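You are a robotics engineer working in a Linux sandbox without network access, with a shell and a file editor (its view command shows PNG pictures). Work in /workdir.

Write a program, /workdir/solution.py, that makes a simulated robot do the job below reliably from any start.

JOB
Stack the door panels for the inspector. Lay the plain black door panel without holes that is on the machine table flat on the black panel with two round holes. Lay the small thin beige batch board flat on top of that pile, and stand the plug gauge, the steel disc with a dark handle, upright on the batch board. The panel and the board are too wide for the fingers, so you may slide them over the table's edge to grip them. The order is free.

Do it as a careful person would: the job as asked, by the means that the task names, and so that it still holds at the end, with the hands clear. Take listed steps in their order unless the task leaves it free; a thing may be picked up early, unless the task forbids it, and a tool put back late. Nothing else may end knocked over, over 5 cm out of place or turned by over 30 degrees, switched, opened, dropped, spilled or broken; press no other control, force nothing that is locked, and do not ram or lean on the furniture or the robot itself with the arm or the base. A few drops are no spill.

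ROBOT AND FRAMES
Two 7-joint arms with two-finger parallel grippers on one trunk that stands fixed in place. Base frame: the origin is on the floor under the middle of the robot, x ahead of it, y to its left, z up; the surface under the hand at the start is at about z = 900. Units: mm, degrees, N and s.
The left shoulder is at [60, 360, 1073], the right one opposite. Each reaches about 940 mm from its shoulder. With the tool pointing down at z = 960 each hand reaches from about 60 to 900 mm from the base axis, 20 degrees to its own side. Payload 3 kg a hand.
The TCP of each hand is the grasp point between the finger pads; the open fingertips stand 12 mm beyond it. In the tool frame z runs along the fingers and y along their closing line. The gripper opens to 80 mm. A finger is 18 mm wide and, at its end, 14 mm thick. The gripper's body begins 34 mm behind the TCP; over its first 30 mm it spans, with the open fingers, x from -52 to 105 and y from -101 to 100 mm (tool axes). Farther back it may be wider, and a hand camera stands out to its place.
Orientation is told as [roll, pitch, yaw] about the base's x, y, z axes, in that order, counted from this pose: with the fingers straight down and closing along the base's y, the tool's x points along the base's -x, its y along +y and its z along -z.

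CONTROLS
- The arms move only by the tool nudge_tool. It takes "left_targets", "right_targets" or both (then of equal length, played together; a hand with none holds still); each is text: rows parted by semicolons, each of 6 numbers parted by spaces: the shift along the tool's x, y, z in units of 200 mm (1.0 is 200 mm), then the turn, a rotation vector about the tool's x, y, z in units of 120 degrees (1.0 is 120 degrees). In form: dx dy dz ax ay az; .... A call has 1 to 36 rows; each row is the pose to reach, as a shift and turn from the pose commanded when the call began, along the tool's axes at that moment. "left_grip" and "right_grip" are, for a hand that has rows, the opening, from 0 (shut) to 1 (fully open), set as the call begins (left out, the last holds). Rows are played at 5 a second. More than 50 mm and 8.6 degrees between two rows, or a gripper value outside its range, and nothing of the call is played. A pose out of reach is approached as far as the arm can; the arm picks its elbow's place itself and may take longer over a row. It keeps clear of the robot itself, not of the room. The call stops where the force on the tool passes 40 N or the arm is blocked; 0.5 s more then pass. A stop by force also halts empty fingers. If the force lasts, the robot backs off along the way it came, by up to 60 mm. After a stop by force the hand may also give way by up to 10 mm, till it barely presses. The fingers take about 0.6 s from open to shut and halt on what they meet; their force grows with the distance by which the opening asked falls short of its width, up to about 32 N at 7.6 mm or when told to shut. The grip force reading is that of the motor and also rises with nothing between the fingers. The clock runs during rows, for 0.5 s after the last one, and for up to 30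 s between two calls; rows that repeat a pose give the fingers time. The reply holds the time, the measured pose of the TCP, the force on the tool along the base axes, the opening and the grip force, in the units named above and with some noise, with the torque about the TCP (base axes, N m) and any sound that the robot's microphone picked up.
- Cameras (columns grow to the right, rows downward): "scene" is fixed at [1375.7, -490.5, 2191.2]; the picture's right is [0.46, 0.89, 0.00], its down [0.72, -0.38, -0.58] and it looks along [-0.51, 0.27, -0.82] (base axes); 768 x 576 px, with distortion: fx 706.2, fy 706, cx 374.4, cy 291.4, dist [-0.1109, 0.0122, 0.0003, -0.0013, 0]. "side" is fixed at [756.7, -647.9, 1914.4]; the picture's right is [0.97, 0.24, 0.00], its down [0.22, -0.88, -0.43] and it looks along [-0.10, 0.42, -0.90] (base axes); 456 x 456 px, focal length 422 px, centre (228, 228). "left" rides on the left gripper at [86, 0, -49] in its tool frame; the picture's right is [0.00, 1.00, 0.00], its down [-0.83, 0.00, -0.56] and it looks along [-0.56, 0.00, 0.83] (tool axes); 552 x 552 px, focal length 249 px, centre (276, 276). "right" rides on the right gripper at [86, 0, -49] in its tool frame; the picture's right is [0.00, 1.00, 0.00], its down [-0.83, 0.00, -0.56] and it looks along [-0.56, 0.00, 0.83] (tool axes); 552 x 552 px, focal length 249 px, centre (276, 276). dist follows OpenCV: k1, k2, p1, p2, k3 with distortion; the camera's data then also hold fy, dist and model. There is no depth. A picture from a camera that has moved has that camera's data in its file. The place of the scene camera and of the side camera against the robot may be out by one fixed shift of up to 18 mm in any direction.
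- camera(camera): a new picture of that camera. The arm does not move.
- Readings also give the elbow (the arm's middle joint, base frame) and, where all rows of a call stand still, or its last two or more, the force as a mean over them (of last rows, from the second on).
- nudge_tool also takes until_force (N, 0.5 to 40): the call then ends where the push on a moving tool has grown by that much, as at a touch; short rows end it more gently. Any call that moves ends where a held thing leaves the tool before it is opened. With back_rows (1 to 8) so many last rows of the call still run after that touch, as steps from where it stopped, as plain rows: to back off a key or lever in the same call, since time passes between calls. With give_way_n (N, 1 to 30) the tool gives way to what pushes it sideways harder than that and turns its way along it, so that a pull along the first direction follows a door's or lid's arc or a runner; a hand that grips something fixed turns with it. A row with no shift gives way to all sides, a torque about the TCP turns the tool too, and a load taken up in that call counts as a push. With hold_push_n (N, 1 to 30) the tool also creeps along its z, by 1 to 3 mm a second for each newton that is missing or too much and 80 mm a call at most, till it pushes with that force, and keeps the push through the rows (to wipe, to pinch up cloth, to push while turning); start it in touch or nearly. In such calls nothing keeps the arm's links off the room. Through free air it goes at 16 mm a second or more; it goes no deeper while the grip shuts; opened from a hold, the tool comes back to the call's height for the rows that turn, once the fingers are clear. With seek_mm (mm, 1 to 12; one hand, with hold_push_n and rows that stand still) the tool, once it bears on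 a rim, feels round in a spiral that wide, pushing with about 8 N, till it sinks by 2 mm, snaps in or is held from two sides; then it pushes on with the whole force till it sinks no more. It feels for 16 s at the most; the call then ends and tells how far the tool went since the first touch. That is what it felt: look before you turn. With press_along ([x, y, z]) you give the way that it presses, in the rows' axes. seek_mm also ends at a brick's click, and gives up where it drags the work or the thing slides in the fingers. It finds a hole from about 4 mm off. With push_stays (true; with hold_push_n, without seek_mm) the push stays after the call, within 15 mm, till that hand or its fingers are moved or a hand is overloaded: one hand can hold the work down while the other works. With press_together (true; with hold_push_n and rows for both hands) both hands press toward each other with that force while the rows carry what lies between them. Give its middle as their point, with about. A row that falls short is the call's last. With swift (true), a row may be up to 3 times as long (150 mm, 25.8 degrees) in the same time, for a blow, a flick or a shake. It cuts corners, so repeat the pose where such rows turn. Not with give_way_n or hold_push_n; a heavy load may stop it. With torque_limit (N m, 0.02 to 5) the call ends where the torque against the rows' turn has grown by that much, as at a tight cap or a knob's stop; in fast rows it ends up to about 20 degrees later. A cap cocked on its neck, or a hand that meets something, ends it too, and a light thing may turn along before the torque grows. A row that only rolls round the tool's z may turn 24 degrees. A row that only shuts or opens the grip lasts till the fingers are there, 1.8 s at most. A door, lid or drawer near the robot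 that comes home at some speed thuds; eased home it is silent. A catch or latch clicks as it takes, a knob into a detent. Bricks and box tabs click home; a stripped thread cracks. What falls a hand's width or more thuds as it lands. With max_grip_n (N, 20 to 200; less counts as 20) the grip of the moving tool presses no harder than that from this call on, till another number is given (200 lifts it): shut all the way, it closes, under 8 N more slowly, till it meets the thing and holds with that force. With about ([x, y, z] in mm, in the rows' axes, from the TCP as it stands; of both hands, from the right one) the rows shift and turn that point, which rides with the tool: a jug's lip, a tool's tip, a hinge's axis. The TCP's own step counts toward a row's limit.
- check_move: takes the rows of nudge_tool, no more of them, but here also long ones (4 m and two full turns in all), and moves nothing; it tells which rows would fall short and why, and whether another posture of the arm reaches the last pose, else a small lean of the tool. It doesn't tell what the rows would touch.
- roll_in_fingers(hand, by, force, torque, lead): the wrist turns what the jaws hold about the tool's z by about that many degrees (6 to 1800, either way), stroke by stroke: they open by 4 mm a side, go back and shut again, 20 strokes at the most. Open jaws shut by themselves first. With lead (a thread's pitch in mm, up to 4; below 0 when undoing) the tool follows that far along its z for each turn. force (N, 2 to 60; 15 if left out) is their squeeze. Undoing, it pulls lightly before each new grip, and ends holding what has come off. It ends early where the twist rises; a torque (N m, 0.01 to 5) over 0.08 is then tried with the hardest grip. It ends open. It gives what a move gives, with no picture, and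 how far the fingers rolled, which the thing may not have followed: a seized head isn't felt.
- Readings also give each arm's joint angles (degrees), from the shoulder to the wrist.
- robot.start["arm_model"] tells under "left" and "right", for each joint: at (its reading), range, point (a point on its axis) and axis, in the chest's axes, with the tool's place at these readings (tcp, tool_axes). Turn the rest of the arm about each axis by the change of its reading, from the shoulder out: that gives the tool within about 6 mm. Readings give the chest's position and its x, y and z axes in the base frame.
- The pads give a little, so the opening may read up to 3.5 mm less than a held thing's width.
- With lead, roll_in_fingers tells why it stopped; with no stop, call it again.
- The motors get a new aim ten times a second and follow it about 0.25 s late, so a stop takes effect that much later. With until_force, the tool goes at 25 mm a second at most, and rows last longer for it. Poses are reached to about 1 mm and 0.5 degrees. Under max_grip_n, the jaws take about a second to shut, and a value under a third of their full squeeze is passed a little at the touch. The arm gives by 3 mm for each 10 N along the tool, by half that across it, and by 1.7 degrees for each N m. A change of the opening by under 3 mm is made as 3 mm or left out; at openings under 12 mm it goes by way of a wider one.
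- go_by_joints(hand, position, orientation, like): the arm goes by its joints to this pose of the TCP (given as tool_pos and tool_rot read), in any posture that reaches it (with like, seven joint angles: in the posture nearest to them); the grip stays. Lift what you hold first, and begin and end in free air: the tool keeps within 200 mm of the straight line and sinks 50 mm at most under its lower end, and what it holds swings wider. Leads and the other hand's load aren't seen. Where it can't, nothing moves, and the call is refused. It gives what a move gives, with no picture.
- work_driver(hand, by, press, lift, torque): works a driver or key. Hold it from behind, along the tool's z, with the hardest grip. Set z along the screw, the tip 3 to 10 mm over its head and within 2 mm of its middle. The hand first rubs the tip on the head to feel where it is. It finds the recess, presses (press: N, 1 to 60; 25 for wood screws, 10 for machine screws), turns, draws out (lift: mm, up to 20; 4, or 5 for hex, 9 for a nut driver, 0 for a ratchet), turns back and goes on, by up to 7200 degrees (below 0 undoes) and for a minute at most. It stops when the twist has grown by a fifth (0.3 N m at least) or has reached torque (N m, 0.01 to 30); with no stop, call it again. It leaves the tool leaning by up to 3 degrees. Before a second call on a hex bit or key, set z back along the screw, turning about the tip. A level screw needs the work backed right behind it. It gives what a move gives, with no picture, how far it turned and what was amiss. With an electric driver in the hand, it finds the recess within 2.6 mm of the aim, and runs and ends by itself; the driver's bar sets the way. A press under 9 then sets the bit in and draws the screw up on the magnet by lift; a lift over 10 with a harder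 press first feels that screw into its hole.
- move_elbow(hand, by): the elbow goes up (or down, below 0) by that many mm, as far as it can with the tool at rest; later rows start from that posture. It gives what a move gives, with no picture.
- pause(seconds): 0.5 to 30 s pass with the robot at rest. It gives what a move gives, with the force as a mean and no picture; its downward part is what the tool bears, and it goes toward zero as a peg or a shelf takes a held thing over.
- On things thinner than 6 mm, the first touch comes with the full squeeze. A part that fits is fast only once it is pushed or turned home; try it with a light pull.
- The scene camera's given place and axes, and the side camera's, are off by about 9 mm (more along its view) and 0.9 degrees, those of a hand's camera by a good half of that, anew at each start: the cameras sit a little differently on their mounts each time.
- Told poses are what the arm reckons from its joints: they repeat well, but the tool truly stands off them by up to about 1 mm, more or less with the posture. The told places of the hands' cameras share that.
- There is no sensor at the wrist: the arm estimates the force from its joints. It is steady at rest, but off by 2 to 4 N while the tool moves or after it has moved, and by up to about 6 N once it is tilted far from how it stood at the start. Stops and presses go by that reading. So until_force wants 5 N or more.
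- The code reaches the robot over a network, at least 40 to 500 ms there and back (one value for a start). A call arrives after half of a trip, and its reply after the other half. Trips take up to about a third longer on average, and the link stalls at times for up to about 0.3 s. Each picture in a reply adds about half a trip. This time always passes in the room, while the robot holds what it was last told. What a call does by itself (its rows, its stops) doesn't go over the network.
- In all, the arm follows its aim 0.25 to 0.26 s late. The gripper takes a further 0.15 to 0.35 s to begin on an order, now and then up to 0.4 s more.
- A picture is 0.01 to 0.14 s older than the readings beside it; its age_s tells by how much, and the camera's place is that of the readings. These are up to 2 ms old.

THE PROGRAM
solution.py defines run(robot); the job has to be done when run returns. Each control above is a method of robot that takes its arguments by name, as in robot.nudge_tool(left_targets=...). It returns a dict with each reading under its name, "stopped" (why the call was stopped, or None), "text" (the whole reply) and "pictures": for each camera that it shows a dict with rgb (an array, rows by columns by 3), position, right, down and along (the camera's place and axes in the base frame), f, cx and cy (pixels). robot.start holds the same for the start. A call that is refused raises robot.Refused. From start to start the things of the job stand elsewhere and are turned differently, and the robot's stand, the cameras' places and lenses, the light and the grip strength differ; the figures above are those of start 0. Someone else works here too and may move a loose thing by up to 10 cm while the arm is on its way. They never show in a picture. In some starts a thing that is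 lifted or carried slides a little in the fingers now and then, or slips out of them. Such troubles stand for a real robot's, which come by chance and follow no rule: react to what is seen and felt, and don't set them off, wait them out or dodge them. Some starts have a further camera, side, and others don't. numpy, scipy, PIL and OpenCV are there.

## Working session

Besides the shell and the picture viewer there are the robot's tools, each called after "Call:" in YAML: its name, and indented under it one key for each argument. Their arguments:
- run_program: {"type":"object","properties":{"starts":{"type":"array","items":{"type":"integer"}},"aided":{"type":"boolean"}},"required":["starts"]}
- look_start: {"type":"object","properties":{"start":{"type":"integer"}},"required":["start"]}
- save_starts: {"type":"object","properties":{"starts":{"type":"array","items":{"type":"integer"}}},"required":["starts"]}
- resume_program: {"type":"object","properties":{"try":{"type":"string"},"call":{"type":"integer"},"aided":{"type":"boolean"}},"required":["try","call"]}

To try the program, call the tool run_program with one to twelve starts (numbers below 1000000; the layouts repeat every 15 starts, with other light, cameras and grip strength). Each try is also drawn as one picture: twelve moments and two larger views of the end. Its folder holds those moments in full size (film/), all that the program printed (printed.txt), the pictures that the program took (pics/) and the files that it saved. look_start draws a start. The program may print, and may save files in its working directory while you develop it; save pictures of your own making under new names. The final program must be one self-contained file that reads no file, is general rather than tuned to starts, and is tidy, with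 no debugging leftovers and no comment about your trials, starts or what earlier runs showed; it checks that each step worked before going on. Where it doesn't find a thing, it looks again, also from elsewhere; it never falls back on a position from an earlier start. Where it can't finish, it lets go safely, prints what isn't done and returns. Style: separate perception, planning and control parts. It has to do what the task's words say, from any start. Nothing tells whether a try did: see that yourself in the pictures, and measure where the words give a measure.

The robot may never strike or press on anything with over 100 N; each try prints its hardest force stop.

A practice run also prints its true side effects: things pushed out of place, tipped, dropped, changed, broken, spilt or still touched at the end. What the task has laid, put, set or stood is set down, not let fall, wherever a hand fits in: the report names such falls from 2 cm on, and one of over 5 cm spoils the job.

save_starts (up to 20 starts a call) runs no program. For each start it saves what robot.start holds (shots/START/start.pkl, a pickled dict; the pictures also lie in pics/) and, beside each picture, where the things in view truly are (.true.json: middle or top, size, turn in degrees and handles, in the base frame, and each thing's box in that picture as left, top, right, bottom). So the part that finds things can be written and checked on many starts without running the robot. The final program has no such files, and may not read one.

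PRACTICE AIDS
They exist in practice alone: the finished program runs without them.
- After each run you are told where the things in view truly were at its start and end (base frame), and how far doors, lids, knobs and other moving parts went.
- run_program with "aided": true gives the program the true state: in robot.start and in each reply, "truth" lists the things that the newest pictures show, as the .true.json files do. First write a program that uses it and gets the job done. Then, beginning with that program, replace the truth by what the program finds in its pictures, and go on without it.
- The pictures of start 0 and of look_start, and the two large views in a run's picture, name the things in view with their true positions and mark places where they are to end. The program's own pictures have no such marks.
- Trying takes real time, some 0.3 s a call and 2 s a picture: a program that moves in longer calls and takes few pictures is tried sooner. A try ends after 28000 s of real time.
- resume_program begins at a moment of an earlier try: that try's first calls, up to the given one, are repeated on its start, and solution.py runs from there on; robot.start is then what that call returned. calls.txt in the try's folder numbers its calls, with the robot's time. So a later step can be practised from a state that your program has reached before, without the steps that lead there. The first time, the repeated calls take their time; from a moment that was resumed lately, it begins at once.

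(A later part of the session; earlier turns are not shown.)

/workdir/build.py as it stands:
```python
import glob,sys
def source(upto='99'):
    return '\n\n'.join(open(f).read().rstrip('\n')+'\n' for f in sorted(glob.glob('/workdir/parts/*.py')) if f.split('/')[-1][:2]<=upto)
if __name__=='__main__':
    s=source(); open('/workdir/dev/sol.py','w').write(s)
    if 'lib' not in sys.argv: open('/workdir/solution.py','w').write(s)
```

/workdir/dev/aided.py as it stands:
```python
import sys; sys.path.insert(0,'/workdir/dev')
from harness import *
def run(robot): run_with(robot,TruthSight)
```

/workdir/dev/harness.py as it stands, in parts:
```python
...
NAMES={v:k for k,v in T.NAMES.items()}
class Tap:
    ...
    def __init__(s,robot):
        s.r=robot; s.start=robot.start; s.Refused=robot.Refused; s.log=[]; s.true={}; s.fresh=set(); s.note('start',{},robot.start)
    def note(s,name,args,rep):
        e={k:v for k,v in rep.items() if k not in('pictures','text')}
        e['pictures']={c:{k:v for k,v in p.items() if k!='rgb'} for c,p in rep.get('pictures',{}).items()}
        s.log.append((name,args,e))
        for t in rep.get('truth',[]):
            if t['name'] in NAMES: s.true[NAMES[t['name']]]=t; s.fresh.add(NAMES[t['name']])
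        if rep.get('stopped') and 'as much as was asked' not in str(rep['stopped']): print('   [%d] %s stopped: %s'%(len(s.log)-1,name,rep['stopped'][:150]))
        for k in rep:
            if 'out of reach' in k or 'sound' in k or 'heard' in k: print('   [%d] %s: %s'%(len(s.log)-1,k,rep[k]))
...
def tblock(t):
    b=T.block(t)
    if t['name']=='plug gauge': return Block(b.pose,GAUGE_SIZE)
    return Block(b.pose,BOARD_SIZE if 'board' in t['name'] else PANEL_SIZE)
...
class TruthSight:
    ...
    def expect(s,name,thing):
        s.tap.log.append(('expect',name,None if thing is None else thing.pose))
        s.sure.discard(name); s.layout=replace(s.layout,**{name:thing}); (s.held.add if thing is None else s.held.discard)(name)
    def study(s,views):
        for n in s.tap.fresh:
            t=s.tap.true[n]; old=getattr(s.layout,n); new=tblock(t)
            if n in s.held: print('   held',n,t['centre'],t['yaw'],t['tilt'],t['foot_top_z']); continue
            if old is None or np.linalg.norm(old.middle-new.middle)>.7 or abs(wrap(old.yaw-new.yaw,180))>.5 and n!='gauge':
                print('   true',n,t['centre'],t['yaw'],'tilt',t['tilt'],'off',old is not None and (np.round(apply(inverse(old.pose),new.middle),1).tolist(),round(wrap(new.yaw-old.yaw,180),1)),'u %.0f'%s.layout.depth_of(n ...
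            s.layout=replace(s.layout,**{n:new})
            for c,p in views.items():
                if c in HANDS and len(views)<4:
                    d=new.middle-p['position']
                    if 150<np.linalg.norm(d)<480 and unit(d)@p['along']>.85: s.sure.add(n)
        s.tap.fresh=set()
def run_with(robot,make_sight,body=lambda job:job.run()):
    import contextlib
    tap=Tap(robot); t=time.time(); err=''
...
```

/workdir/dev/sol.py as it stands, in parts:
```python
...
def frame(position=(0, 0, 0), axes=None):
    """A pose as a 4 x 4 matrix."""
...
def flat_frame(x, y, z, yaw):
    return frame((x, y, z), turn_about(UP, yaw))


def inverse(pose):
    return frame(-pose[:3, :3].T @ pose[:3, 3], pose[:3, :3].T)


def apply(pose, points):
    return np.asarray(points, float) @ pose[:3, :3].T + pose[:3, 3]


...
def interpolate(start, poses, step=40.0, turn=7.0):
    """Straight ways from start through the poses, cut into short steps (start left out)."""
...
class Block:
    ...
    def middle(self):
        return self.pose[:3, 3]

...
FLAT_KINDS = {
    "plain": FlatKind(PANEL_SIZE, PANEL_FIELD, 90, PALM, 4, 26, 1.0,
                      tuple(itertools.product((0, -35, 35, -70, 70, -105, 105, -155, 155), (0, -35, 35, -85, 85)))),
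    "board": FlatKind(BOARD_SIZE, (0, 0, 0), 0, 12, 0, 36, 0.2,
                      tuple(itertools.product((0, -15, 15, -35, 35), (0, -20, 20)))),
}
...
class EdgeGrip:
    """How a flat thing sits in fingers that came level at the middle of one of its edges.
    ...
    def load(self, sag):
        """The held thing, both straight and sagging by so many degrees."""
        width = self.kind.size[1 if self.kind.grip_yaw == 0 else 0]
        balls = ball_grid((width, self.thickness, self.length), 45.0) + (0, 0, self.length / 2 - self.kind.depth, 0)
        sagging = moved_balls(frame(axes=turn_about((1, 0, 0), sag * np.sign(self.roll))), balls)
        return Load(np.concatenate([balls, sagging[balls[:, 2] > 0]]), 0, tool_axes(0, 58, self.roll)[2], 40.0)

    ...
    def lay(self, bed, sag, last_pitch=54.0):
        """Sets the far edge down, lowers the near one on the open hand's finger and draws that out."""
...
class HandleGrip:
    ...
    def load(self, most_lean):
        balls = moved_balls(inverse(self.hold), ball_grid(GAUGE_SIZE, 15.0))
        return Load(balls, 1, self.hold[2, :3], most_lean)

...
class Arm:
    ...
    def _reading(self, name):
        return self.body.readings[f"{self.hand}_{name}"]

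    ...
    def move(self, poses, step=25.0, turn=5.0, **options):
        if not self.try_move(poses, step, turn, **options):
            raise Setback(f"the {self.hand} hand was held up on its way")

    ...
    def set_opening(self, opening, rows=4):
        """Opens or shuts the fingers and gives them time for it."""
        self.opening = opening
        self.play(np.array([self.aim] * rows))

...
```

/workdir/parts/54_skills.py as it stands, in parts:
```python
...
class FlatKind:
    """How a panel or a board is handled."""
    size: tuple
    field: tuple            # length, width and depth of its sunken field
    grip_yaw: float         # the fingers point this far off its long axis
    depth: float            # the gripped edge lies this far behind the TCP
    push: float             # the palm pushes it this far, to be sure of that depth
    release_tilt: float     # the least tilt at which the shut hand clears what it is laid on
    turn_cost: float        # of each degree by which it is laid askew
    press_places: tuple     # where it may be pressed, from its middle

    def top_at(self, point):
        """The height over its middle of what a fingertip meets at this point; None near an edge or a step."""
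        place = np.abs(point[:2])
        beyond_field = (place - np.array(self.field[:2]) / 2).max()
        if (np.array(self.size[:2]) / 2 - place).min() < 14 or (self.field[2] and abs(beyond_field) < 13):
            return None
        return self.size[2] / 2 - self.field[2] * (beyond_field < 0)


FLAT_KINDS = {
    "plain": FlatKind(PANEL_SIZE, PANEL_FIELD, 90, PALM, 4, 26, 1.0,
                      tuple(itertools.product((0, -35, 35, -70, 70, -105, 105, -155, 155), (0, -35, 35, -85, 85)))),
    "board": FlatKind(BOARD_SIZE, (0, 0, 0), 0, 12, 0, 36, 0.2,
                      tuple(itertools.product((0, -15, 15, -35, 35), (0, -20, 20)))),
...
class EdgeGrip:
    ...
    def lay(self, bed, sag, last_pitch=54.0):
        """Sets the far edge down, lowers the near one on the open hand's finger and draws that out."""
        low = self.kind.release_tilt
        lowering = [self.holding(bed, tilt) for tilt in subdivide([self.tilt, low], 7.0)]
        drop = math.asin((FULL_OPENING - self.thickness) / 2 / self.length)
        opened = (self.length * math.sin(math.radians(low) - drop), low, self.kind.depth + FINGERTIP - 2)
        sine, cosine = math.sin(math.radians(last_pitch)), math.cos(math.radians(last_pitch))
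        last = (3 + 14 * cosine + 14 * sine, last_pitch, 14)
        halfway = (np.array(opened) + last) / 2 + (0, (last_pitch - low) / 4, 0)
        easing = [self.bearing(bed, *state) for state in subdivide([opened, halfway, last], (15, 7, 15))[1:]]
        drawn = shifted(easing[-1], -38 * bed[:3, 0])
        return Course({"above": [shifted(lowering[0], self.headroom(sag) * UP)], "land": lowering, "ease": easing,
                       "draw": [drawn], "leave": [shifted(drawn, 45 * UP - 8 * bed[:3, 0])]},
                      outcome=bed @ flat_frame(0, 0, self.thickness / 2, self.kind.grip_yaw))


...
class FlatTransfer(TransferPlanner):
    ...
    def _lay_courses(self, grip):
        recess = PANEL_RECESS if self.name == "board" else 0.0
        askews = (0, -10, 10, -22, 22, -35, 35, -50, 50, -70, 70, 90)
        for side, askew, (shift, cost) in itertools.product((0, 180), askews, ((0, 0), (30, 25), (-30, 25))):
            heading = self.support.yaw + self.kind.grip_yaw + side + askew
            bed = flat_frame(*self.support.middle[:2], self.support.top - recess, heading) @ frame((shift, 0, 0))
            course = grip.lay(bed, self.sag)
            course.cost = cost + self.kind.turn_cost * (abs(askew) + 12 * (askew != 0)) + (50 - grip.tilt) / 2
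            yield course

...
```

View /workdir/runs/022_start0/film.png

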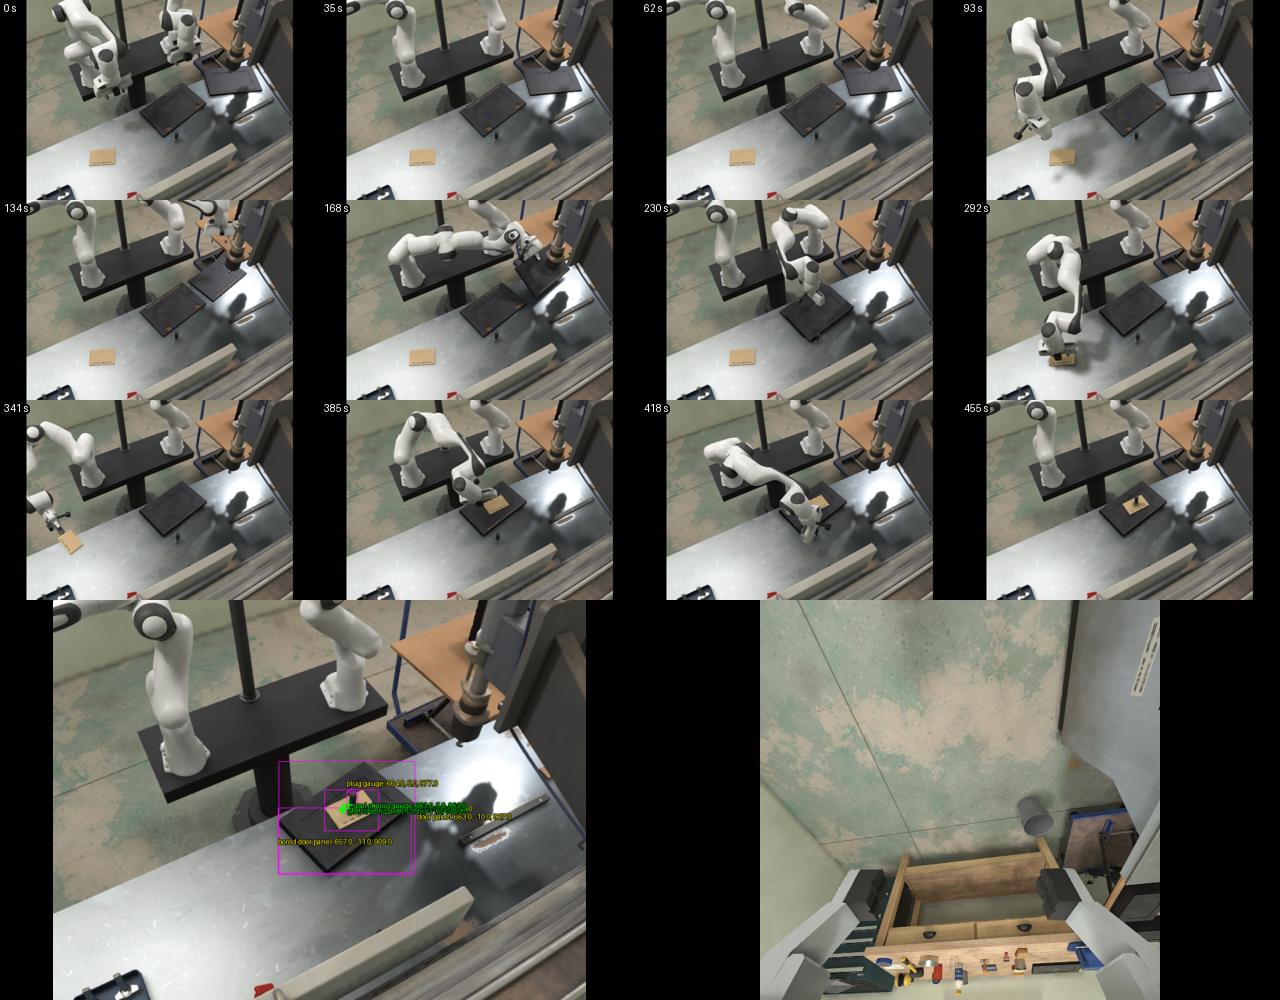

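```bash
cd /workdir && cat > dev/logview.py <<'EOF'
import sys,pickle,numpy as np
log=pickle.load(open(sys.argv[1]+'/log.pkl','rb')); a,b=int(sys.argv[2]),int(sys.argv[3]); n=-1
want=sys.argv[4] if len(sys.argv)>4 else None
for name,args,rep in log:
    if name=='expect':
        if a<=n<b: print('   expect',args)
        continue
    n+=1
    if not a<=n<=b: continue
    if rep is None: print(n,name,'REFUSED'); continue
    h=args.get('hand') or ('left' if 'left_targets' in args else 'right' if 'right_targets' in args else None)
    tr=[(t['centre'],t['yaw'],t['tilt']) for t in rep.get('truth',[]) if t['name']==want]
    if h is None: print(n,name,args,*tr); continue
    rows=args.get(h+'_targets','').count(';')+1
    print(n,name[:5],h[0],rows if name[0]=='n' else np.round(args.get('like',0)).astype(int).tolist(),'t',rep['time_s'],'p',rep[h+'_tool_pos'],'r',np.round(rep[h+'_tool_rot']).astype(int).tolist(),'F',np.round(rep[h+'_force']).astype(int).tolist(),'w',rep[h+'_width'],*(tr if want else ['q',np.round(rep[h+'_joint angles']).astype(int).tolist()]),(rep['stopped'] or '')[:25])
EOF
python3 dev/logview.py runs/022_start0 74 84 "door panel"; python3 dev/logview.py runs/022_start0 108 130 "door panel"
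```

```text
74 nudge l 10 t 113.3 p [554.5, 442.2, 927.0] r [0, 0, 68] F [0, -2, 7] w 79.6 ([654.0, 456.0, 909.0], -112.0, 0) 
75 nudge l 3 t 114.5 p [554.6, 442.3, 928.1] r [0, 0, 68] F [1, -1, 2] w 79.6 ([654.0, 456.0, 909.0], -112.0, 0) 
76 nudge l 5 t 116.5 p [554.6, 442.3, 928.1] r [0, 0, 68] F [0, -2, 2] w 59.7 ([654.0, 456.0, 909.0], -112.0, 0) 
77 nudge l 5 t 118.5 p [554.5, 442.3, 928.1] r [0, 0, 68] F [0, -1, 1] w 49.5 ([654.0, 456.0, 909.0], -112.0, 0) 
78 nudge l 25 t 122.3 p [530.5, 350.9, 927.6] r [0, 0, 89] F [0, 0, 2] w 49.5 ([620.0, 413.0, 909.0], -91.0, 0) stopped in row 16 (left h
79 nudge l 15 t 125.5 p [523.4, 309.0, 927.6] r [0, 0, 101] F [-1, 0, 4] w 49.5 ([598.0, 393.0, 909.0], -80.0, 0) stopped in row 13 (left h
80 nudge l 6 t 127.3 p [522.2, 296.2, 927.4] r [0, 0, 105] F [0, 3, 2] w 49.9 ([591.0, 386.0, 909.0], -77.0, 0) 
81 nudge l 4 t 129.1 p [522.2, 296.0, 927.5] r [0, 0, 105] F [-2, 1, 2] w 64.0 ([592.0, 386.0, 909.0], -76.0, 0) 
82 nudge l 1 t 129.9 p [522.2, 296.1, 931.6] r [0, 0, 105] F [1, 2, 1] w 64.0 ([592.0, 386.0, 909.0], -76.0, 0) 
83 nudge l 2 t 131.4 p [522.1, 295.8, 951.2] r [0, 0, 105] F [1, 0, 0] w 80.0 ([592.0, 386.0, 909.0], -76.0, 0) 
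84 nudge l 9 t 133.9 p [476.0, 428.6, 1130.4] r [-2, 31, 146] F [-1, 0, -1] w 80.0 ([592.0, 386.0, 909.0], -76.0, 0) 
108 go_by r [26, 66, 65, 64, -116, 67, -3] t 169.7 p [570.9, 342.2, 1040.6] r [-58, 0, 104] F [1, 1, -10] w 17.9 ([635.0, 358.0, 999.0], -77.0, 32) 
109 go_by r [16, 66, 71, 75, -119, 68, -3] t 170.8 p [590.5, 298.3, 1039.7] r [-57, 0, 104] F [3, 2, -10] w 17.9 ([654.0, 314.0, 996.0], -77.0, 34) 
110 nudge r 4 t 173.0 p [606.1, 233.6, 1042.4] r [-56, 0, 104] F [1, 0, -9] w 17.9 ([669.0, 250.0, 999.0], -77.0, 34) 
111 go_by r [-5, 67, 83, 96, -125, 71, -2] t 174.1 p [607.3, 200.4, 1048.1] r [-57, 0, 103] F [-1, 2, -11] w 17.9 ([671.0, 216.0, 1005.0], -77.0, 34) 
112 go_by r [-19, 69, 90, 110, -129, 74, -1] t 175.3 p [600.2, 133.3, 1057.0] r [-58, 0, 103] F [1, 2, -9] w 17.9 ([664.0, 149.0, 1015.0], -77.0, 33) 
113 nudge r 8 t 177.6 p [614.9, -19.6, 1070.3] r [-60, 0, 102] F [2, 0, -12] w 17.9 ([681.0, -5.0, 1030.0], -78.0, 30) 
114 camera {'camera': 'scene'} ([681.0, -4.0, 1030.0], -78.0, 30)
115 camera {'camera': 'right'} ([681.0, -4.0, 1030.0], -78.0, 30)
116 camera {'camera': 'side'} ([681.0, -4.0, 1030.0], -78.0, 30)
   expect plain
117 nudge r 9 t 180.5 p [615.0, -20.1, 1021.2] r [-60, 0, 102] F [1, 0, -8] w 17.9 ([681.0, -5.0, 982.0], -78.0, 30) 
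118 nudge r 2 t 181.5 p [608.0, -21.0, 1010.7] r [-64, 0, 102] F [2, 2, -7] w 17.9 ([677.0, -5.0, 976.0], -78.0, 26) 
119 nudge r 3 t 182.9 p [608.2, -20.9, 1010.3] r [-64, 0, 102] F [2, 0, -5] w 33.5 ([711.0, 2.0, 955.0], -79.0, 24) 
120 nudge r 3 t 185.7 p [608.4, -21.3, 1009.5] r [-64, 0, 102] F [1, 2, 0] w 48.8 ([714.0, 5.0, 927.0], -79.0, 0) 
121 nudge r 3 t 187.5 p [608.4, -21.2, 1009.5] r [-64, 0, 102] F [1, 2, 0] w 64.7 ([714.0, 5.0, 927.0], -79.0, 0) 
122 nudge r 3 t 189.1 p [608.4, -21.2, 1009.5] r [-64, 0, 102] F [1, 2, 0] w 79.6 ([714.0, 5.0, 927.0], -79.0, 0) 
123 nudge r 13 t 192.2 p [585.9, -26.3, 962.6] r [-36, 0, 102] F [1, 1, 0] w 79.6 ([714.0, 5.0, 927.0], -79.0, 0) 
124 nudge r 13 t 195.4 p [548.6, -34.1, 962.2] r [-36, 0, 102] F [1, 1, 0] w 79.6 ([714.0, 5.0, 927.0], -79.0, 0) 
125 nudge r 4 t 196.8 p [540.8, -36.0, 1007.2] r [-36, 0, 102] F [1, 0, -1] w 79.6 ([714.0, 5.0, 927.0], -79.0, 0) 
126 nudge r 21 t 202.2 p [604.9, -43.4, 1180.9] r [-1, 19, -161] F [0, 0, 0] w 79.6 ([714.0, 5.0, 927.0], -79.0, 0) 
127 nudge r 2 t 203.2 p [603.2, -43.9, 1198.3] r [0, 17, -150] F [0, 0, 0] w 79.6 ([714.0, 5.0, 927.0], -79.0, 0) 
128 camera {'camera': 'scene'} ([714.0, 5.0, 927.0], -79.0, 0)
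129 camera {'camera': 'right'} ([714.0, 5.0, 927.0], -79.0, 0)
130 camera {'camera': 'side'} ([714.0, 5.0, 927.0], -79.0, 0)
```

```bash
cd /workdir
cat > solution.py <<'EOF'
import sys; sys.path.insert(0,'/workdir/dev')
from harness import *
def body(job):
    arm=job.body.arms['right']; tap=job.body.robot; arm.opening=0
    grip=EdgeGrip(FLAT_KINDS['plain'],-90,30); b=tblock(tap.true['bored'])
    bed=flat_frame(*b.middle[:2],b.top,12)@frame((-15,0,0)); legs=grip.lay(bed,3).legs
    def show(s):
        t=tap.true['plain']; c=apply(inverse(bed),t['centre']); print(s,'x %.0f y %.0f z %.0f tilt'%tuple(c),t['tilt'],'w',arm.width,'F',arm._reading('force'))
    arm.move(legs['above']); show('above')
    arm.move(legs['land'],step=6); show('land')
    for w in (21,26,35,50,65,80): arm.set_opening(w,rows=2); show('open')
    for p in legs['ease']: arm.move([p],step=6,turn=2.5); show('ease')
    for p in interpolate(arm.aim,legs['draw'],6): arm.move([p],step=3); show('draw')
    arm.move(legs['leave']); show('left')
def run(robot): run_with(robot,lambda tap:None,body)
EOF
```

```text
(no output)
```

Call:
resume_program:
  try: "022_start0"
  call: 116
  aided: true

```text
start 0: the program ran to its end; ended at 207 s after 21 calls; force stops 2, the hardest at 40 N; side effects: none; picture: runs/023_start0/film.png
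truly, at the start (base frame, mm): door panel middle [654.0, 456.0, 909.0], turned -112.0 degrees; bored door panel middle [662.0, -10.0, 909.0], turned 102.0 degrees; batch board middle [756.0, -522.0, 903.0], turned -113.0 degrees; plug gauge middle [852.0, -103.0, 938.0], turned -107.0 degrees; second cup bit middle [696.0, 359.0, 1102.0], turned to 0.0 degrees (shut 0.0, open 360.0); second boring head middle [694.0, 359.0, 1290.0], slid to -0.0 (shut 0.0, open 192.0); second depth wheel middle [650.0, 359.0, 1398.0], turned to 180.0 degrees (shut 0.0, open 180.0)
truly, at the end (base frame, mm): door panel middle [660.0, -10.0, 927.0], turned -78.0 degrees; bored door panel middle [662.0, -10.0, 909.0], turned 102.0 degrees; batch board middle [756.0, -522.0, 903.0], turned -113.0 degrees; plug gauge middle [852.0, -103.0, 938.0], turned -107.0 degrees; second cup bit middle [696.0, 359.0, 1102.0], turned to 0.0 degrees (shut 0.0, open 360.0)
truly, parts that move: second cup bit turns from 0 (shut) to 360 (open) degrees: 0 at the start, 0 to 0 on the way, 0 at the end; second boring head slides from 0 (shut) to 192 (open) mm: -0 at the start, -0 to -0 on the way, -0 at the end; second depth wheel turns from 0 (shut) to 180 (open) degrees: 180 at the start, 180 to 180 on the way, 180 at the end; hinge arm turns from 0 (shut) to 100 (open) degrees: -0 at the start, -0 to -0 on the way, -0 at the end; hinge arm turns from 0 (shut) to 100 (open) degrees: -0 at the start, -0 to -0 on the way, -0 at the end; hinge arm turns from 0 (shut) to 100 (open) degrees: -0 at the start, -0 to -0 on the way, -0 at the end; emergency stop button slides from 0 (shut) to 12 (open) mm: 0 at the start, 0 to 0 on the way, 0 at the end; air valve lever turns from 0 (shut) to 90 (open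) degrees: 90 at the start, 90 to 90 on the way, 90 at the end
END calls 22 real 24 steps 0 setbacks 0
```

```bash
cd /workdir && cat runs/023*/notes.txt
```

```text
above x 19 y 1 z 111 tilt 31 w 17.9 F [2.4, 1.0, -11.9]
land x 15 y 1 z 58 tilt 26 w 17.9 F [0.1, -0.3, -7.5]
open x 15 y 1 z 56 tilt 25 w 21.8 F [0.4, 0.1, -5.7]
open x 14 y 1 z 54 tilt 24 w 26.5 F [1.3, 0.5, -5.0]
open x 13 y 1 z 52 tilt 23 w 36.3 F [0.9, 1.1, -5.6]
open x 12 y 2 z 47 tilt 20 w 51.1 F [1.7, 0.9, -5.9]
open x 10 y 1 z 43 tilt 18 w 65.9 F [1.1, 1.6, -5.9]
open x 9 y 1 z 39 tilt 16 w 80.0 F [2.0, 1.6, -5.9]
ease x 7 y 2 z 36 tilt 14 w 80.0 F [-0.2, 2.1, -4.8]
ease x 6 y 2 z 31 tilt 12 w 80.0 F [2.4, 1.2, -3.9]
ease x 5 y 1 z 28 tilt 10 w 80.0 F [-0.7, 0.8, -3.3]
ease x 3 y 2 z 24 tilt 8 w 80.0 F [1.1, -0.7, -2.0]
ease x 13 y 0 z 9 tilt 0 w 80.0 F [1.8, 0.5, 0.4]
draw x 13 y 0 z 9 tilt 0 w 80.0 F [3.8, -0.7, 0.9]
draw x 13 y 0 z 9 tilt 0 w 80.0 F [2.2, -0.5, 0.8]
draw x 13 y 0 z 9 tilt 0 w 80.0 F [1.4, -0.3, 0.0]
draw x 13 y 0 z 9 tilt 0 w 80.0 F [1.2, -1.0, 0.8]
draw x 13 y 0 z 9 tilt 0 w 80.0 F [1.6, -0.2, -1.0]
draw x 13 y 0 z 9 tilt 0 w 80.0 F [3.0, 1.8, 0.5]
draw x 13 y 0 z 9 tilt 0 w 80.0 F [2.2, 2.9, 1.7]
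left x 13 y 0 z 9 tilt 0 w 80.0 F [2.5, -1.2, -0.7]
```

```bash
cd /workdir && python3 - <<'EOF'
p='parts/54_skills.py'; s=open(p).read()
s=s.replace('''    turn_cost: float ''','''    shortfalls: tuple       # by how much its far edge may be landed short of its place, the best first
    turn_cost: float ''')
s=s.replace("PALM, 4, 26, 1.0,","PALM, 4, 26, (17, 42), 1.0,").replace("12, 0, 36, 0.2,","12, 0, 36, (12, 40, -18), 0.2,")
s=s.replace("for side, askew, (shift, cost) in itertools.product((0, 180), askews, ((0, 0), (30, 25), (-30, 25))):","for side, askew, short in itertools.product((0, 180), askews, self.kind.shortfalls):")
s=s.replace("@ frame((shift, 0, 0))\n            course = grip.lay(bed, self.sag)\n            course.cost = cost + self.kind.turn_cost * (abs(askew) + 12 * (askew != 0)) + (50 - grip.tilt) / 2",
 "@ frame((-short, 0, 0))\n            course = grip.lay(bed, self.sag)\n            course.cost = (abs(short - self.kind.shortfalls[0]) + (50 - grip.tilt) / 2\n                           + self.kind.turn_cost * (abs(askew) + 12 * (askew != 0)))")
s=s.replace("outcome=bed @ flat_frame(0, 0, self.thickness / 2, self.kind.grip_yaw))","outcome=bed @ flat_frame(last[2], 0, self.thickness / 2, self.kind.grip_yaw))")
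open(p,'w').write(s)
p='dev/harness.py'; s=open(p).read()
s=s.replace("str(rep['stopped']): print('   [%d] %s stopped: %s'%(len(s.log)-1,name,rep['stopped'][:150]))","str(rep['stopped']): print('   [%d] %s'%(len(s.log)-1,rep['stopped'].split('(the readings')[0].replace('the force on the tool passed its limit','force')[:110]))")
s=s.replace("        for t in rep.get('truth',[]):\n            if t['name'] in NAMES: s.true","""        for t in rep.get('truth',[]):
            old=s.true.get(NAMES.get(t['name']))
            if old and NAMES[t['name']]!=s.active and np.linalg.norm(np.subtract(old['centre'],t['centre']))>4: print('   [%d] MOVED %s'%(len(s.log)-1,NAMES[t['name']]),old['centre'],'->',t['centre'],old['yaw'],t['yaw'],t['tilt'])
            if t['name'] in NAMES: s.true""")
s=s.replace("s.fresh=set(); s.note(","s.fresh=set(); s.active=None; s.note(")
s=s.replace("        s.sure.discard(name); s.layout","        s.tap.active=name\n        s.sure.discard(name); s.layout")
s=s.replace("        s.tap.fresh=set()\ndef","        s.tap.fresh=set()\n        if s.tap.active in s.sure: s.tap.active=None\ndef")
open(p,'w').write(s)
EOF
sed -i '/print("misfit"/d' parts/80_job.py; python3 build.py lib; cp dev/aided.py solution.py
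```

```text
(no output)
```

Call:
run_program:
  starts: [1,2,34,12,14,7]
  aided: true

```text
start 1: the program ran to its end; ended at 404 s after 240 calls; force stops 0; side effects: none; picture: runs/024_start1/film.png
truly, at the start (base frame, mm): door panel middle [714.0, -177.0, 909.0], turned 116.0 degrees; bored door panel middle [351.0, -622.0, 909.0], turned 14.0 degrees; batch board middle [4.0, -779.0, 903.0], turned 175.0 degrees; plug gauge middle [557.0, -447.0, 938.0], turned 28.0 degrees; second cup bit middle [675.0, -238.0, 1102.0], turned to 0.0 degrees (shut 0.0, open 360.0); first cup bit middle [847.0, -65.0, 1102.0], turned to 0.0 degrees (shut 0.0, open 360.0); second boring head middle [674.0, -237.0, 1290.0], slid to -0.0 (shut 0.0, open 192.0); first boring head middle [846.0, -64.0, 1290.0], slid to -0.0 (shut 0.0, open 192.0); second depth wheel middle [642.0, -205.0, 1398.0], turned to 180.0 degrees (shut 0.0, open 180.0); first depth wheel middle [815.0, -33.0, 1398.0], turned to 180.0 degrees (shut 0.0, open 180.0); wood chip middle [936.0, 16.0, 902.0], turned -105.0 degrees
truly, at the end (base frame, mm): door panel middle [353.0, -632.0, 927.0], turned -166.0 degrees; bored door panel middle [351.0, -622.0, 909.0], turned 14.0 degrees; batch board middle [355.0, -632.0, 936.0], turned 24.0 degrees; plug gauge middle [356.0, -633.0, 977.0], turned 51.0 degrees
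truly, parts that move: second cup bit turns from 0 (shut) to 360 (open) degrees: 0 at the start, 0 to 0 on the way, 0 at the end; first cup bit turns from 0 (shut) to 360 (open) degrees: 0 at the start, 0 to 0 on the way, 0 at the end; second boring head slides from 0 (shut) to 192 (open) mm: -0 at the start, -0 to -0 on the way, -0 at the end; first boring head slides from 0 (shut) to 192 (open) mm: -0 at the start, -0 to -0 on the way, -0 at the end; second depth wheel turns from 0 (shut) to 180 (open) degrees: 180 at the start, 180 to 180 on the way, 180 at the end; first depth wheel turns from 0 (shut) to 180 (open) degrees: 180 at the start, 180 to 180 on the way, 180 at the end; counter reset button slides from 0 (shut) to 5 (open) mm: -0 at the start, -0 to -0 on the way, -0 at the end; bore button slides from 0 (shut) to 5 (open) mm: -0 at the start, -0 to -0 on the way, -0 at the end
END calls 254 real 384 steps 17 setbacks 0

start 2: the program ran to its end; ended at 428 s after 234 calls; force stops 0; side effects: none; picture: runs/024_start2/film.png
truly, at the start (base frame, mm): door panel middle [266.0, 658.0, 909.0], turned 57.0 degrees; bored door panel middle [562.0, 377.0, 909.0], turned 133.0 degrees; batch board middle [887.0, 118.0, 903.0], turned 89.0 degrees; plug gauge middle [774.0, 687.0, 938.0], turned -2.0 degrees; second boring head middle [201.0, 709.0, 1290.0], slid to -0.0 (shut 0.0, open 192.0); second depth wheel middle [170.0, 678.0, 1398.0], turned to 180.0 degrees (shut 0.0, open 180.0); bore button middle [784.0, 707.0, 1085.0], slid to -0.0 (shut 0.0, open 5.0); motor start button middle [837.0, 654.0, 1085.0], slid to -0.0 (shut 0.0, open 5.0)
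truly, at the end (base frame, mm): door panel middle [550.0, 370.0, 927.0], turned 133.0 degrees; bored door panel middle [562.0, 377.0, 909.0], turned 133.0 degrees; batch board middle [549.0, 369.0, 936.0], turned 123.0 degrees; plug gauge middle [549.0, 370.0, 977.0], turned -82.0 degrees; first boring head middle [29.0, 882.0, 1290.0], slid to -0.0 (shut 0.0, open 192.0); second boring head middle [201.0, 709.0, 1290.0], slid to -0.0 (shut 0.0, open 192.0); second cup bit middle [202.0, 710.0, 1102.0], turned to 0.0 degrees (shut 0.0, open 360.0); second depth wheel middle [170.0, 678.0, 1398.0], turned to 180.0 degrees (shut 0.0, open 180.0)
truly, parts that move: second boring head slides from 0 (shut) to 192 (open) mm: -0 at the start, -0 to -0 on the way, -0 at the end; second depth wheel turns from 0 (shut) to 180 (open) degrees: 180 at the start, 180 to 180 on the way, 180 at the end; bore button slides from 0 (shut) to 5 (open) mm: -0 at the start, -0 to -0 on the way, -0 at the end; motor start button slides from 0 (shut) to 5 (open) mm: -0 at the start, -0 to -0 on the way, -0 at the end; first boring head slides from 0 (shut) to 192 (open) mm: -0 at the start, -0 to -0 on the way, -0 at the end; second cup bit turns from 0 (shut) to 360 (open) degrees: 0 at the start, 0 to 0 on the way, 0 at the end; counter reset button slides from 0 (shut) to 5 (open) mm: -0 at the start, -0 to -0 on the way, -0 at the end; motor stop button slides from 0 (shut) to 5 (open) mm: -0 at the start, -0 to -0 on the way, -0 at the end
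END calls 247 real 411 steps 16 setbacks 0

start 34: the program ran to its end; ended at 370 s after 201 calls; force stops 0; side effects: none; picture: runs/024_start34/film.png
truly, at the start (base frame, mm): door panel middle [726.0, -235.0, 909.0], turned 105.0 degrees; bored door panel middle [370.0, -606.0, 909.0], turned -150.0 degrees; batch board middle [166.0, -804.0, 903.0], turned 139.0 degrees; plug gauge middle [697.0, -812.0, 938.0], turned 89.0 degrees; second cup bit middle [746.0, -238.0, 1102.0], turned to 0.0 degrees (shut 0.0, open 360.0); second boring head middle [745.0, -237.0, 1290.0], slid to -0.0 (shut 0.0, open 192.0); first cup bit middle [918.0, -65.0, 1102.0], turned to 0.0 degrees (shut 0.0, open 360.0); first boring head middle [917.0, -64.0, 1290.0], slid to -0.0 (shut 0.0, open 192.0)
truly, at the end (base frame, mm): door panel middle [372.0, -610.0, 927.0], turned -150.0 degrees; bored door panel middle [370.0, -606.0, 909.0], turned -150.0 degrees; batch board middle [373.0, -609.0, 936.0], turned -150.0 degrees; plug gauge middle [373.0, -609.0, 977.0], turned 169.0 degrees
truly, parts that move: second cup bit turns from 0 (shut) to 360 (open) degrees: 0 at the start, 0 to 0 on the way, 0 at the end; second boring head slides from 0 (shut) to 192 (open) mm: -0 at the start, -0 to -0 on the way, -0 at the end; first cup bit turns from 0 (shut) to 360 (open) degrees: 0 at the start, 0 to 0 on the way, 0 at the end; first boring head slides from 0 (shut) to 192 (open) mm: -0 at the start, -0 to -0 on the way, -0 at the end; counter reset button slides from 0 (shut) to 5 (open) mm: -0 at the start, -0 to -0 on the way, -0 at the end; first head switch turns from 0 (shut) to 90 (open) degrees: 90 at the start, 90 to 90 on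 the way, 90 at the end; second head switch turns from 0 (shut) to 90 (open) degrees: 90 at the start, 90 to 90 on the way, 90 at the end; motor stop button slides from 0 (shut) to 5 (open) mm: -0 at the start, -0 to -0 on the way, -0 at the end
END calls 214 real 347 steps 15 setbacks 0

start 12: the program ran to its end; ended at 480 s after 299 calls; force stops 3, the hardest at 40 N; side effects: none; picture: runs/024_start12/film.png
truly, at the start (base frame, mm): door panel middle [478.0, 446.0, 909.0], turned -58.0 degrees; bored door panel middle [443.0, 24.0, 909.0], turned 95.0 degrees; batch board middle [401.0, -260.0, 903.0], turned -8.0 degrees; plug gauge middle [864.0, -26.0, 938.0], turned 11.0 degrees; second cup bit middle [496.0, 509.0, 1102.0], turned to 0.0 degrees (shut 0.0, open 360.0); second boring head middle [494.0, 509.0, 1290.0], slid to -0.0 (shut 0.0, open 192.0); bore button middle [904.0, 95.0, 1085.0], slid to -0.0 (shut 0.0, open 5.0); second head switch middle [899.0, -185.0, 1085.0], turned to 90.0 degrees (shut 0.0, open 90.0); drill head switch middle [899.0, -245.0, 1085.0], turned to 0.0 degrees (shut 0.0, open 90.0); emergency stop button middle [883.0, -320.0, 1090.0], slid to 0.0 (shut 0.0, open 12.0); first head switch middle [899.0, -125.0, 1085.0], turned to 90.0 degrees (shut 0.0, open 90.0); second depth wheel middle [450.0, 509.0, 1398.0], turned to 180.0 degrees (shut 0.0, open 180.0); mains switch middle [900.0, -315.0, 1175.0], turned to 90.0 degrees (shut 0.0, open 90.0); counter reset button middle [904.0, -50.0, 1175.0], slid to -0.0 (shut 0.0, open 5.0); motor start button middle [904.0, 20.0, 1085.0], slid to -0.0 (shut 0.0, open 5.0); motor stop button middle [904.0, -50.0, 1085.0], slid to -0.0 (shut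 0.0, open 5.0)
truly, at the end (base frame, mm): door panel middle [445.0, 23.0, 927.0], turned 94.0 degrees; bored door panel middle [443.0, 24.0, 909.0], turned 95.0 degrees; batch board middle [445.0, 22.0, 936.0], turned 104.0 degrees; plug gauge middle [445.0, 23.0, 977.0], turned 89.0 degrees
truly, parts that move: second cup bit turns from 0 (shut) to 360 (open) degrees: 0 at the start, 0 to 0 on the way, 0 at the end; second boring head slides from 0 (shut) to 192 (open) mm: -0 at the start, -0 to -0 on the way, -0 at the end; bore button slides from 0 (shut) to 5 (open) mm: -0 at the start, -0 to -0 on the way, -0 at the end; second head switch turns from 0 (shut) to 90 (open) degrees: 90 at the start, 90 to 90 on the way, 90 at the end; drill head switch turns from 0 (shut) to 90 (open) degrees: 0 at the start, 0 to 0 on the way, 0 at the end; emergency stop button slides from 0 (shut) to 12 (open) mm: 0 at the start, 0 to 0 on the way, 0 at the end; first head switch turns from 0 (shut) to 90 (open) degrees: 90 at the start, 90 to 90 on the way, 90 at the end; second depth wheel turns from 0 (shut) to 180 (open) degrees: 180 at the start, 180 to 180 on the way, 180 at the end
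END calls 314 real 430 steps 20 setbacks 2

start 14: the program ran to its end; ended at 397 s after 245 calls; force stops 0; side effects: none; picture: runs/024_start14/film.png
truly, at the start (base frame, mm): door panel middle [476.0, 319.0, 909.0], turned -24.0 degrees; bored door panel middle [720.0, -277.0, 909.0], turned 179.0 degrees; batch board middle [413.0, -411.0, 903.0], turned 67.0 degrees; plug gauge middle [602.0, 8.0, 938.0], turned 39.0 degrees; second cup bit middle [496.0, 309.0, 1102.0], turned to 0.0 degrees (shut 0.0, open 360.0); second boring head middle [494.0, 309.0, 1290.0], slid to -0.0 (shut 0.0, open 192.0); second depth wheel middle [449.0, 309.0, 1398.0], turned to 180.0 degrees (shut 0.0, open 180.0); emergency stop button middle [883.0, -520.0, 1090.0], slid to 0.0 (shut 0.0, open 12.0)
truly, at the end (base frame, mm): door panel middle [722.0, -278.0, 927.0], turned 179.0 degrees; bored door panel middle [721.0, -277.0, 909.0], turned 178.0 degrees; batch board middle [721.0, -278.0, 936.0], turned 9.0 degrees; plug gauge middle [660.0, -92.0, 938.0], turned 55.0 degrees; bore button middle [904.0, -105.0, 1085.0], slid to -0.0 (shut 0.0, open 5.0); motor start button middle [904.0, -180.0, 1085.0], slid to -0.0 (shut 0.0, open 5.0); motor stop button middle [904.0, -250.0, 1085.0], slid to -0.0 (shut 0.0, open 5.0); counter reset button middle [904.0, -250.0, 1175.0], slid to -0.0 (shut 0.0, open 5.0); first head switch middle [899.0, -325.0, 1085.0], turned to 90.0 degrees (shut 0.0, open 90.0); second head switch middle [899.0, -385.0, 1085.0], turned to 90.0 degrees (shut 0.0, open 90.0); drill head switch middle [899.0, -445.0, 1085.0], turned to 0.0 degrees (shut 0.0, open 90.0)
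truly, parts that move: second cup bit turns from 0 (shut) to 360 (open) degrees: 0 at the start, 0 to 0 on the way, 0 at the end; second boring head slides from 0 (shut) to 192 (open) mm: -0 at the start, -0 to -0 on the way, -0 at the end; second depth wheel turns from 0 (shut) to 180 (open) degrees: 180 at the start, 180 to 180 on the way, 180 at the end; emergency stop button slides from 0 (shut) to 12 (open) mm: 0 at the start, 0 to 0 on the way, 0 at the end; first boring head slides from 0 (shut) to 192 (open) mm: -0 at the start, -0 to -0 on the way, -0 at the end; drill head switch turns from 0 (shut) to 90 (open) degrees: 0 at the start, 0 to 0 on the way, 0 at the end; hinge arm turns from 0 (shut) to 100 (open) degrees: -0 at the start, -0 to -0 on the way, -0 at the end; first head switch turns from 0 (shut) to 90 (open) degrees: 90 at the start, 90 to 90 on the way, 90 at the end
END calls 258 real 366 steps 18 setbacks 1 look_at
    points = np.concatenate([thing.outline(), [thing.middle + thing.size[2] / 2 * UP]])
                             ^^^^^^^^^^^^^
AttributeError: 'NoneType' object has no attribute 'outline'

start 7: the program ran to its end; ended at 453 s after 243 calls; force stops 0; side effects: none; picture: runs/024_start7/film.png
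truly, at the start (base frame, mm): door panel middle [827.0, -116.0, 909.0], turned -166.0 degrees; bored door panel middle [465.0, -590.0, 909.0], turned -141.0 degrees; batch board middle [188.0, -706.0, 903.0], turned 155.0 degrees; plug gauge middle [665.0, -417.0, 938.0], turned -20.0 degrees; second cup bit middle [781.0, -202.0, 1102.0], turned to 0.0 degrees (shut 0.0, open 360.0)
truly, at the end (base frame, mm): door panel middle [464.0, -592.0, 927.0], turned -143.0 degrees; bored door panel middle [465.0, -592.0, 909.0], turned -140.0 degrees; batch board middle [462.0, -593.0, 936.0], turned -153.0 degrees; plug gauge middle [462.0, -593.0, 977.0], turned -19.0 degrees
truly, parts that move: second cup bit turns from 0 (shut) to 360 (open) degrees: 0 at the start, 0 to 0 on the way, 0 at the end; counter reset button slides from 0 (shut) to 5 (open) mm: -0 at the start, -0 to -0 on the way, -0 at the end; motor stop button slides from 0 (shut) to 5 (open) mm: -0 at the start, -0 to -0 on the way, -0 at the end; first head switch turns from 0 (shut) to 90 (open) degrees: 90 at the start, 90 to 90 on the way, 90 at the end; motor start button slides from 0 (shut) to 5 (open) mm: -0 at the start, -0 to -0 on the way, -0 at the end; second head switch turns from 0 (shut) to 90 (open) degrees: 90 at the start, 90 to 90 on the way, 90 at the end; bore button slides from 0 (shut) to 5 (open) mm: -0 at the start, -0 to -0 on the way, -0 at the end; hinge arm turns from 0 (shut) to 100 (open) degrees: -0 at the start, -0 to -0 on the way, -0 at the end
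END calls 256 real 398 steps 15 setbacks 0
```

```bash
cd /workdir; cat > dev/notes.sh <<'EOF'
#!/bin/bash
# compact view of a run's notes
for d in "$@"; do echo "== $d"; grep -vE "^(STEP look_at|layout|  touched|  slid|landed|lowered|eased|lifted|held|stood|   held|   true (board|gauge|plain).*tilt [1-9])" $d/notes.txt | cut -c1-170; done
EOF
chmod +x dev/notes.sh; dev/notes.sh runs/024_start12 runs/024_start14 | head -120
```

```text
== runs/024_start12
strength {'left': 21.0, 'right': 20.8}
STEP fetch ('plain',) 79.8
  stroke left pinches 13 steps; goal [384.6 536.   60. ] cl 17 from thing [-50. -87.  19.]
   [69] stopped in row 21 (left hand): force at 40 N 
   [70] stopped in row 5 (left hand): force at 40 N 
   [72] stopped in row 1 (left hand): force at 40 N 
   true plain [383.0, 531.0, 909.0] -120.0 tilt 0 off ([5.1, 1.1, 0.0], 0.0) u 33
STEP fetch ('plain',) 128.9
  transfer left {'roll': -90, 'tilt': 50} 14 34 0.0
   true plain [460.0, 27.0, 927.0] 95.0 tilt 0 off ([-1.5, 14.2, 0.0], 0.0) u 110
STEP square ('plain',) 205.2
  stroke left leans 1 steps; goal [443.  24.  95.] cl 44 from thing [-29.  40.  32.]
   true plain [445.0, 23.0, 927.0] 94.0 tilt 0 off ([-1.2, -1.9, 0.0], -1.0) u 95
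STEP fetch ('board',) 219.8
  stroke left presses 5 steps; goal [ 370.3 -260.   -30. ] cl 21 from thing [15.  0. 15.]
STEP fetch ('board',) 249.5
  transfer left {'roll': -90, 'tilt': 50} 28 34 4.4
   true board [445.0, 22.0, 936.0] 104.0 tilt 0 off ([-3.0, 0.2, -0.6], 0.0) u 95
STEP fetch ('gauge',) 313.8
  transfer right {'pitch': 56, 'roll': 0, 'short': 0.0, 'below_top': 22.0} 36 48 0.0
   [223] stopped in row 4 (right hand): the held thing left the tool; the commanded pose is now the measured one
Setback: the held thing has slipped out of the fingers.
   true gauge [856.0, -26.0, 938.0] 9.0 tilt 0 off ([-7.9, 1.5, 0.0], -2.0) u 506
STEP fetch ('gauge',) 366.5
  transfer left {'pitch': 56, 'roll': 0, 'short': 0.0, 'below_top': 22.0} 32 37 0.0
   [261] stopped in row 4 (left hand): the held thing left the tool; the commanded pose is now the measured one
Setback: the held thing has slipped out of the fingers.
   true gauge [852.0, -25.0, 938.0] 9.0 tilt 0 off ([-3.8, 1.6, 0.0], 0.0) u 502
STEP fetch ('gauge',) 421.8
  transfer left {'pitch': 56, 'roll': 0, 'short': 0.0, 'below_top': 22.0} 33 44 0.0
   true gauge [833.0, -25.0, 974.0] 9.0 tilt 0 off ([-18.8, 3.0, 36.0], 0.0) u 483
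   true gauge [445.0, 23.0, 977.0] 89.0 tilt 0 off ([1.0, 0.2, -0.5], 9.0) u 95
== runs/024_start14
strength {'left': 19.5, 'right': 19.6}
STEP fetch ('plain',) 89.9
  stroke right pinches 14 steps; goal [393.  49. 105.] cl 27 from thing [-100.  -87.   19.]
   [73] MOVED gauge [602.0, 8.0, 938.0] -> [610.0, -10.0, 938.0] 39.0 62.0 0
   true plain [398.0, 64.0, 909.0] -70.0 tilt 0 off ([-13.2, 8.7, 0.0], 5.0) u 48
   true gauge [610.0, -10.0, 938.0] 62.0 tilt 0 off ([-5.1, -19.0, 0.0], 23.0) u 260
STEP fetch ('plain',) 126.5
  transfer left {'roll': 90, 'tilt': 30} 33 28 57.0
   true plain [720.0, -280.0, 927.0] -146.0 tilt 0 off ([-1.7, -5.5, 0.0], 0.0) u 370
STEP square ('plain',) 232.0
  stroke right pinches 7 steps; goal [ 720. -277.  179.] cl 44 from thing [-50. -88.  19.]
   true bored [721.0, -278.0, 909.0] 178.0 tilt 0 off ([-1.0, 1.0, 0.0], -1.0) u 371
   true plain [728.0, -286.0, 927.0] -172.0 tilt 0 off ([-8.2, 8.9, 0.0], 9.0) u 378
STEP square ('plain',) 262.9
  stroke right pinches 2 steps; goal [ 721. -278.  178.] cl 42 from thing [  0. -88.  19.]
   true bored [721.0, -277.0, 909.0] 178.0 tilt 0 off ([0.0, -1.0, 0.0], 0.0) u 371
   true plain [722.0, -278.0, 927.0] 179.0 tilt 0 off ([-1.0, -0.0, 0.0], 1.0) u 372
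STEP fetch ('board',) 290.6
  stroke right presses 9 steps; goal [ 370.3 -591.    30. ] cl 35 from thing [ 0.  0. 15.]
STEP fetch ('board',) 318.8
  transfer right {'roll': 90, 'tilt': 50} 37 35 4.4
   true board [721.0, -278.0, 936.0] 9.0 tilt 0 off ([-3.0, 0.2, -0.6], 0.0) u 371
STEP fetch ('gauge',) 383.5
  transfer right {'pitch': 90, 'roll': 0, 'short': 0.0, 'below_top': 22.0} 49 49 0.0
   true gauge [610.0, -10.0, 980.0] 62.0 tilt 0 off ([0.0, 0.0, 42.0], 0.0) u 260
   [255] stopped in row 8 (right hand): the held thing left the tool; the commanded pose is now the measured one
Setback: the held thing has slipped out of the fingers.
Traceback (most recent call last):
  File "/workdir/dev/harness.py", line 61, in run_with
    try: body(Job(Body(tap),make_sight(tap)))
         ~~~~^^^^^^^^^^^^^^^^^^^^^^^^^^^^^^^^
  File "/workdir/dev/harness.py", line 57, in <lambda>
    def run_with(robot,make_sight,body=lambda job:job.run()):
                                                  ~~~~~~~^^
  File "/workdir/dev/sol.py", line 1738, in run
    step()
    ~~~~^^
  File "/workdir/dev/sol.py", line 1819, in look_at
    points = np.concatenate([thing.outline(), [thing.middle + thing.size[2] / 2 * UP]])
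                             ^^^^^^^^^^^^^
AttributeError: 'NoneType' object has no attribute 'outline'
```

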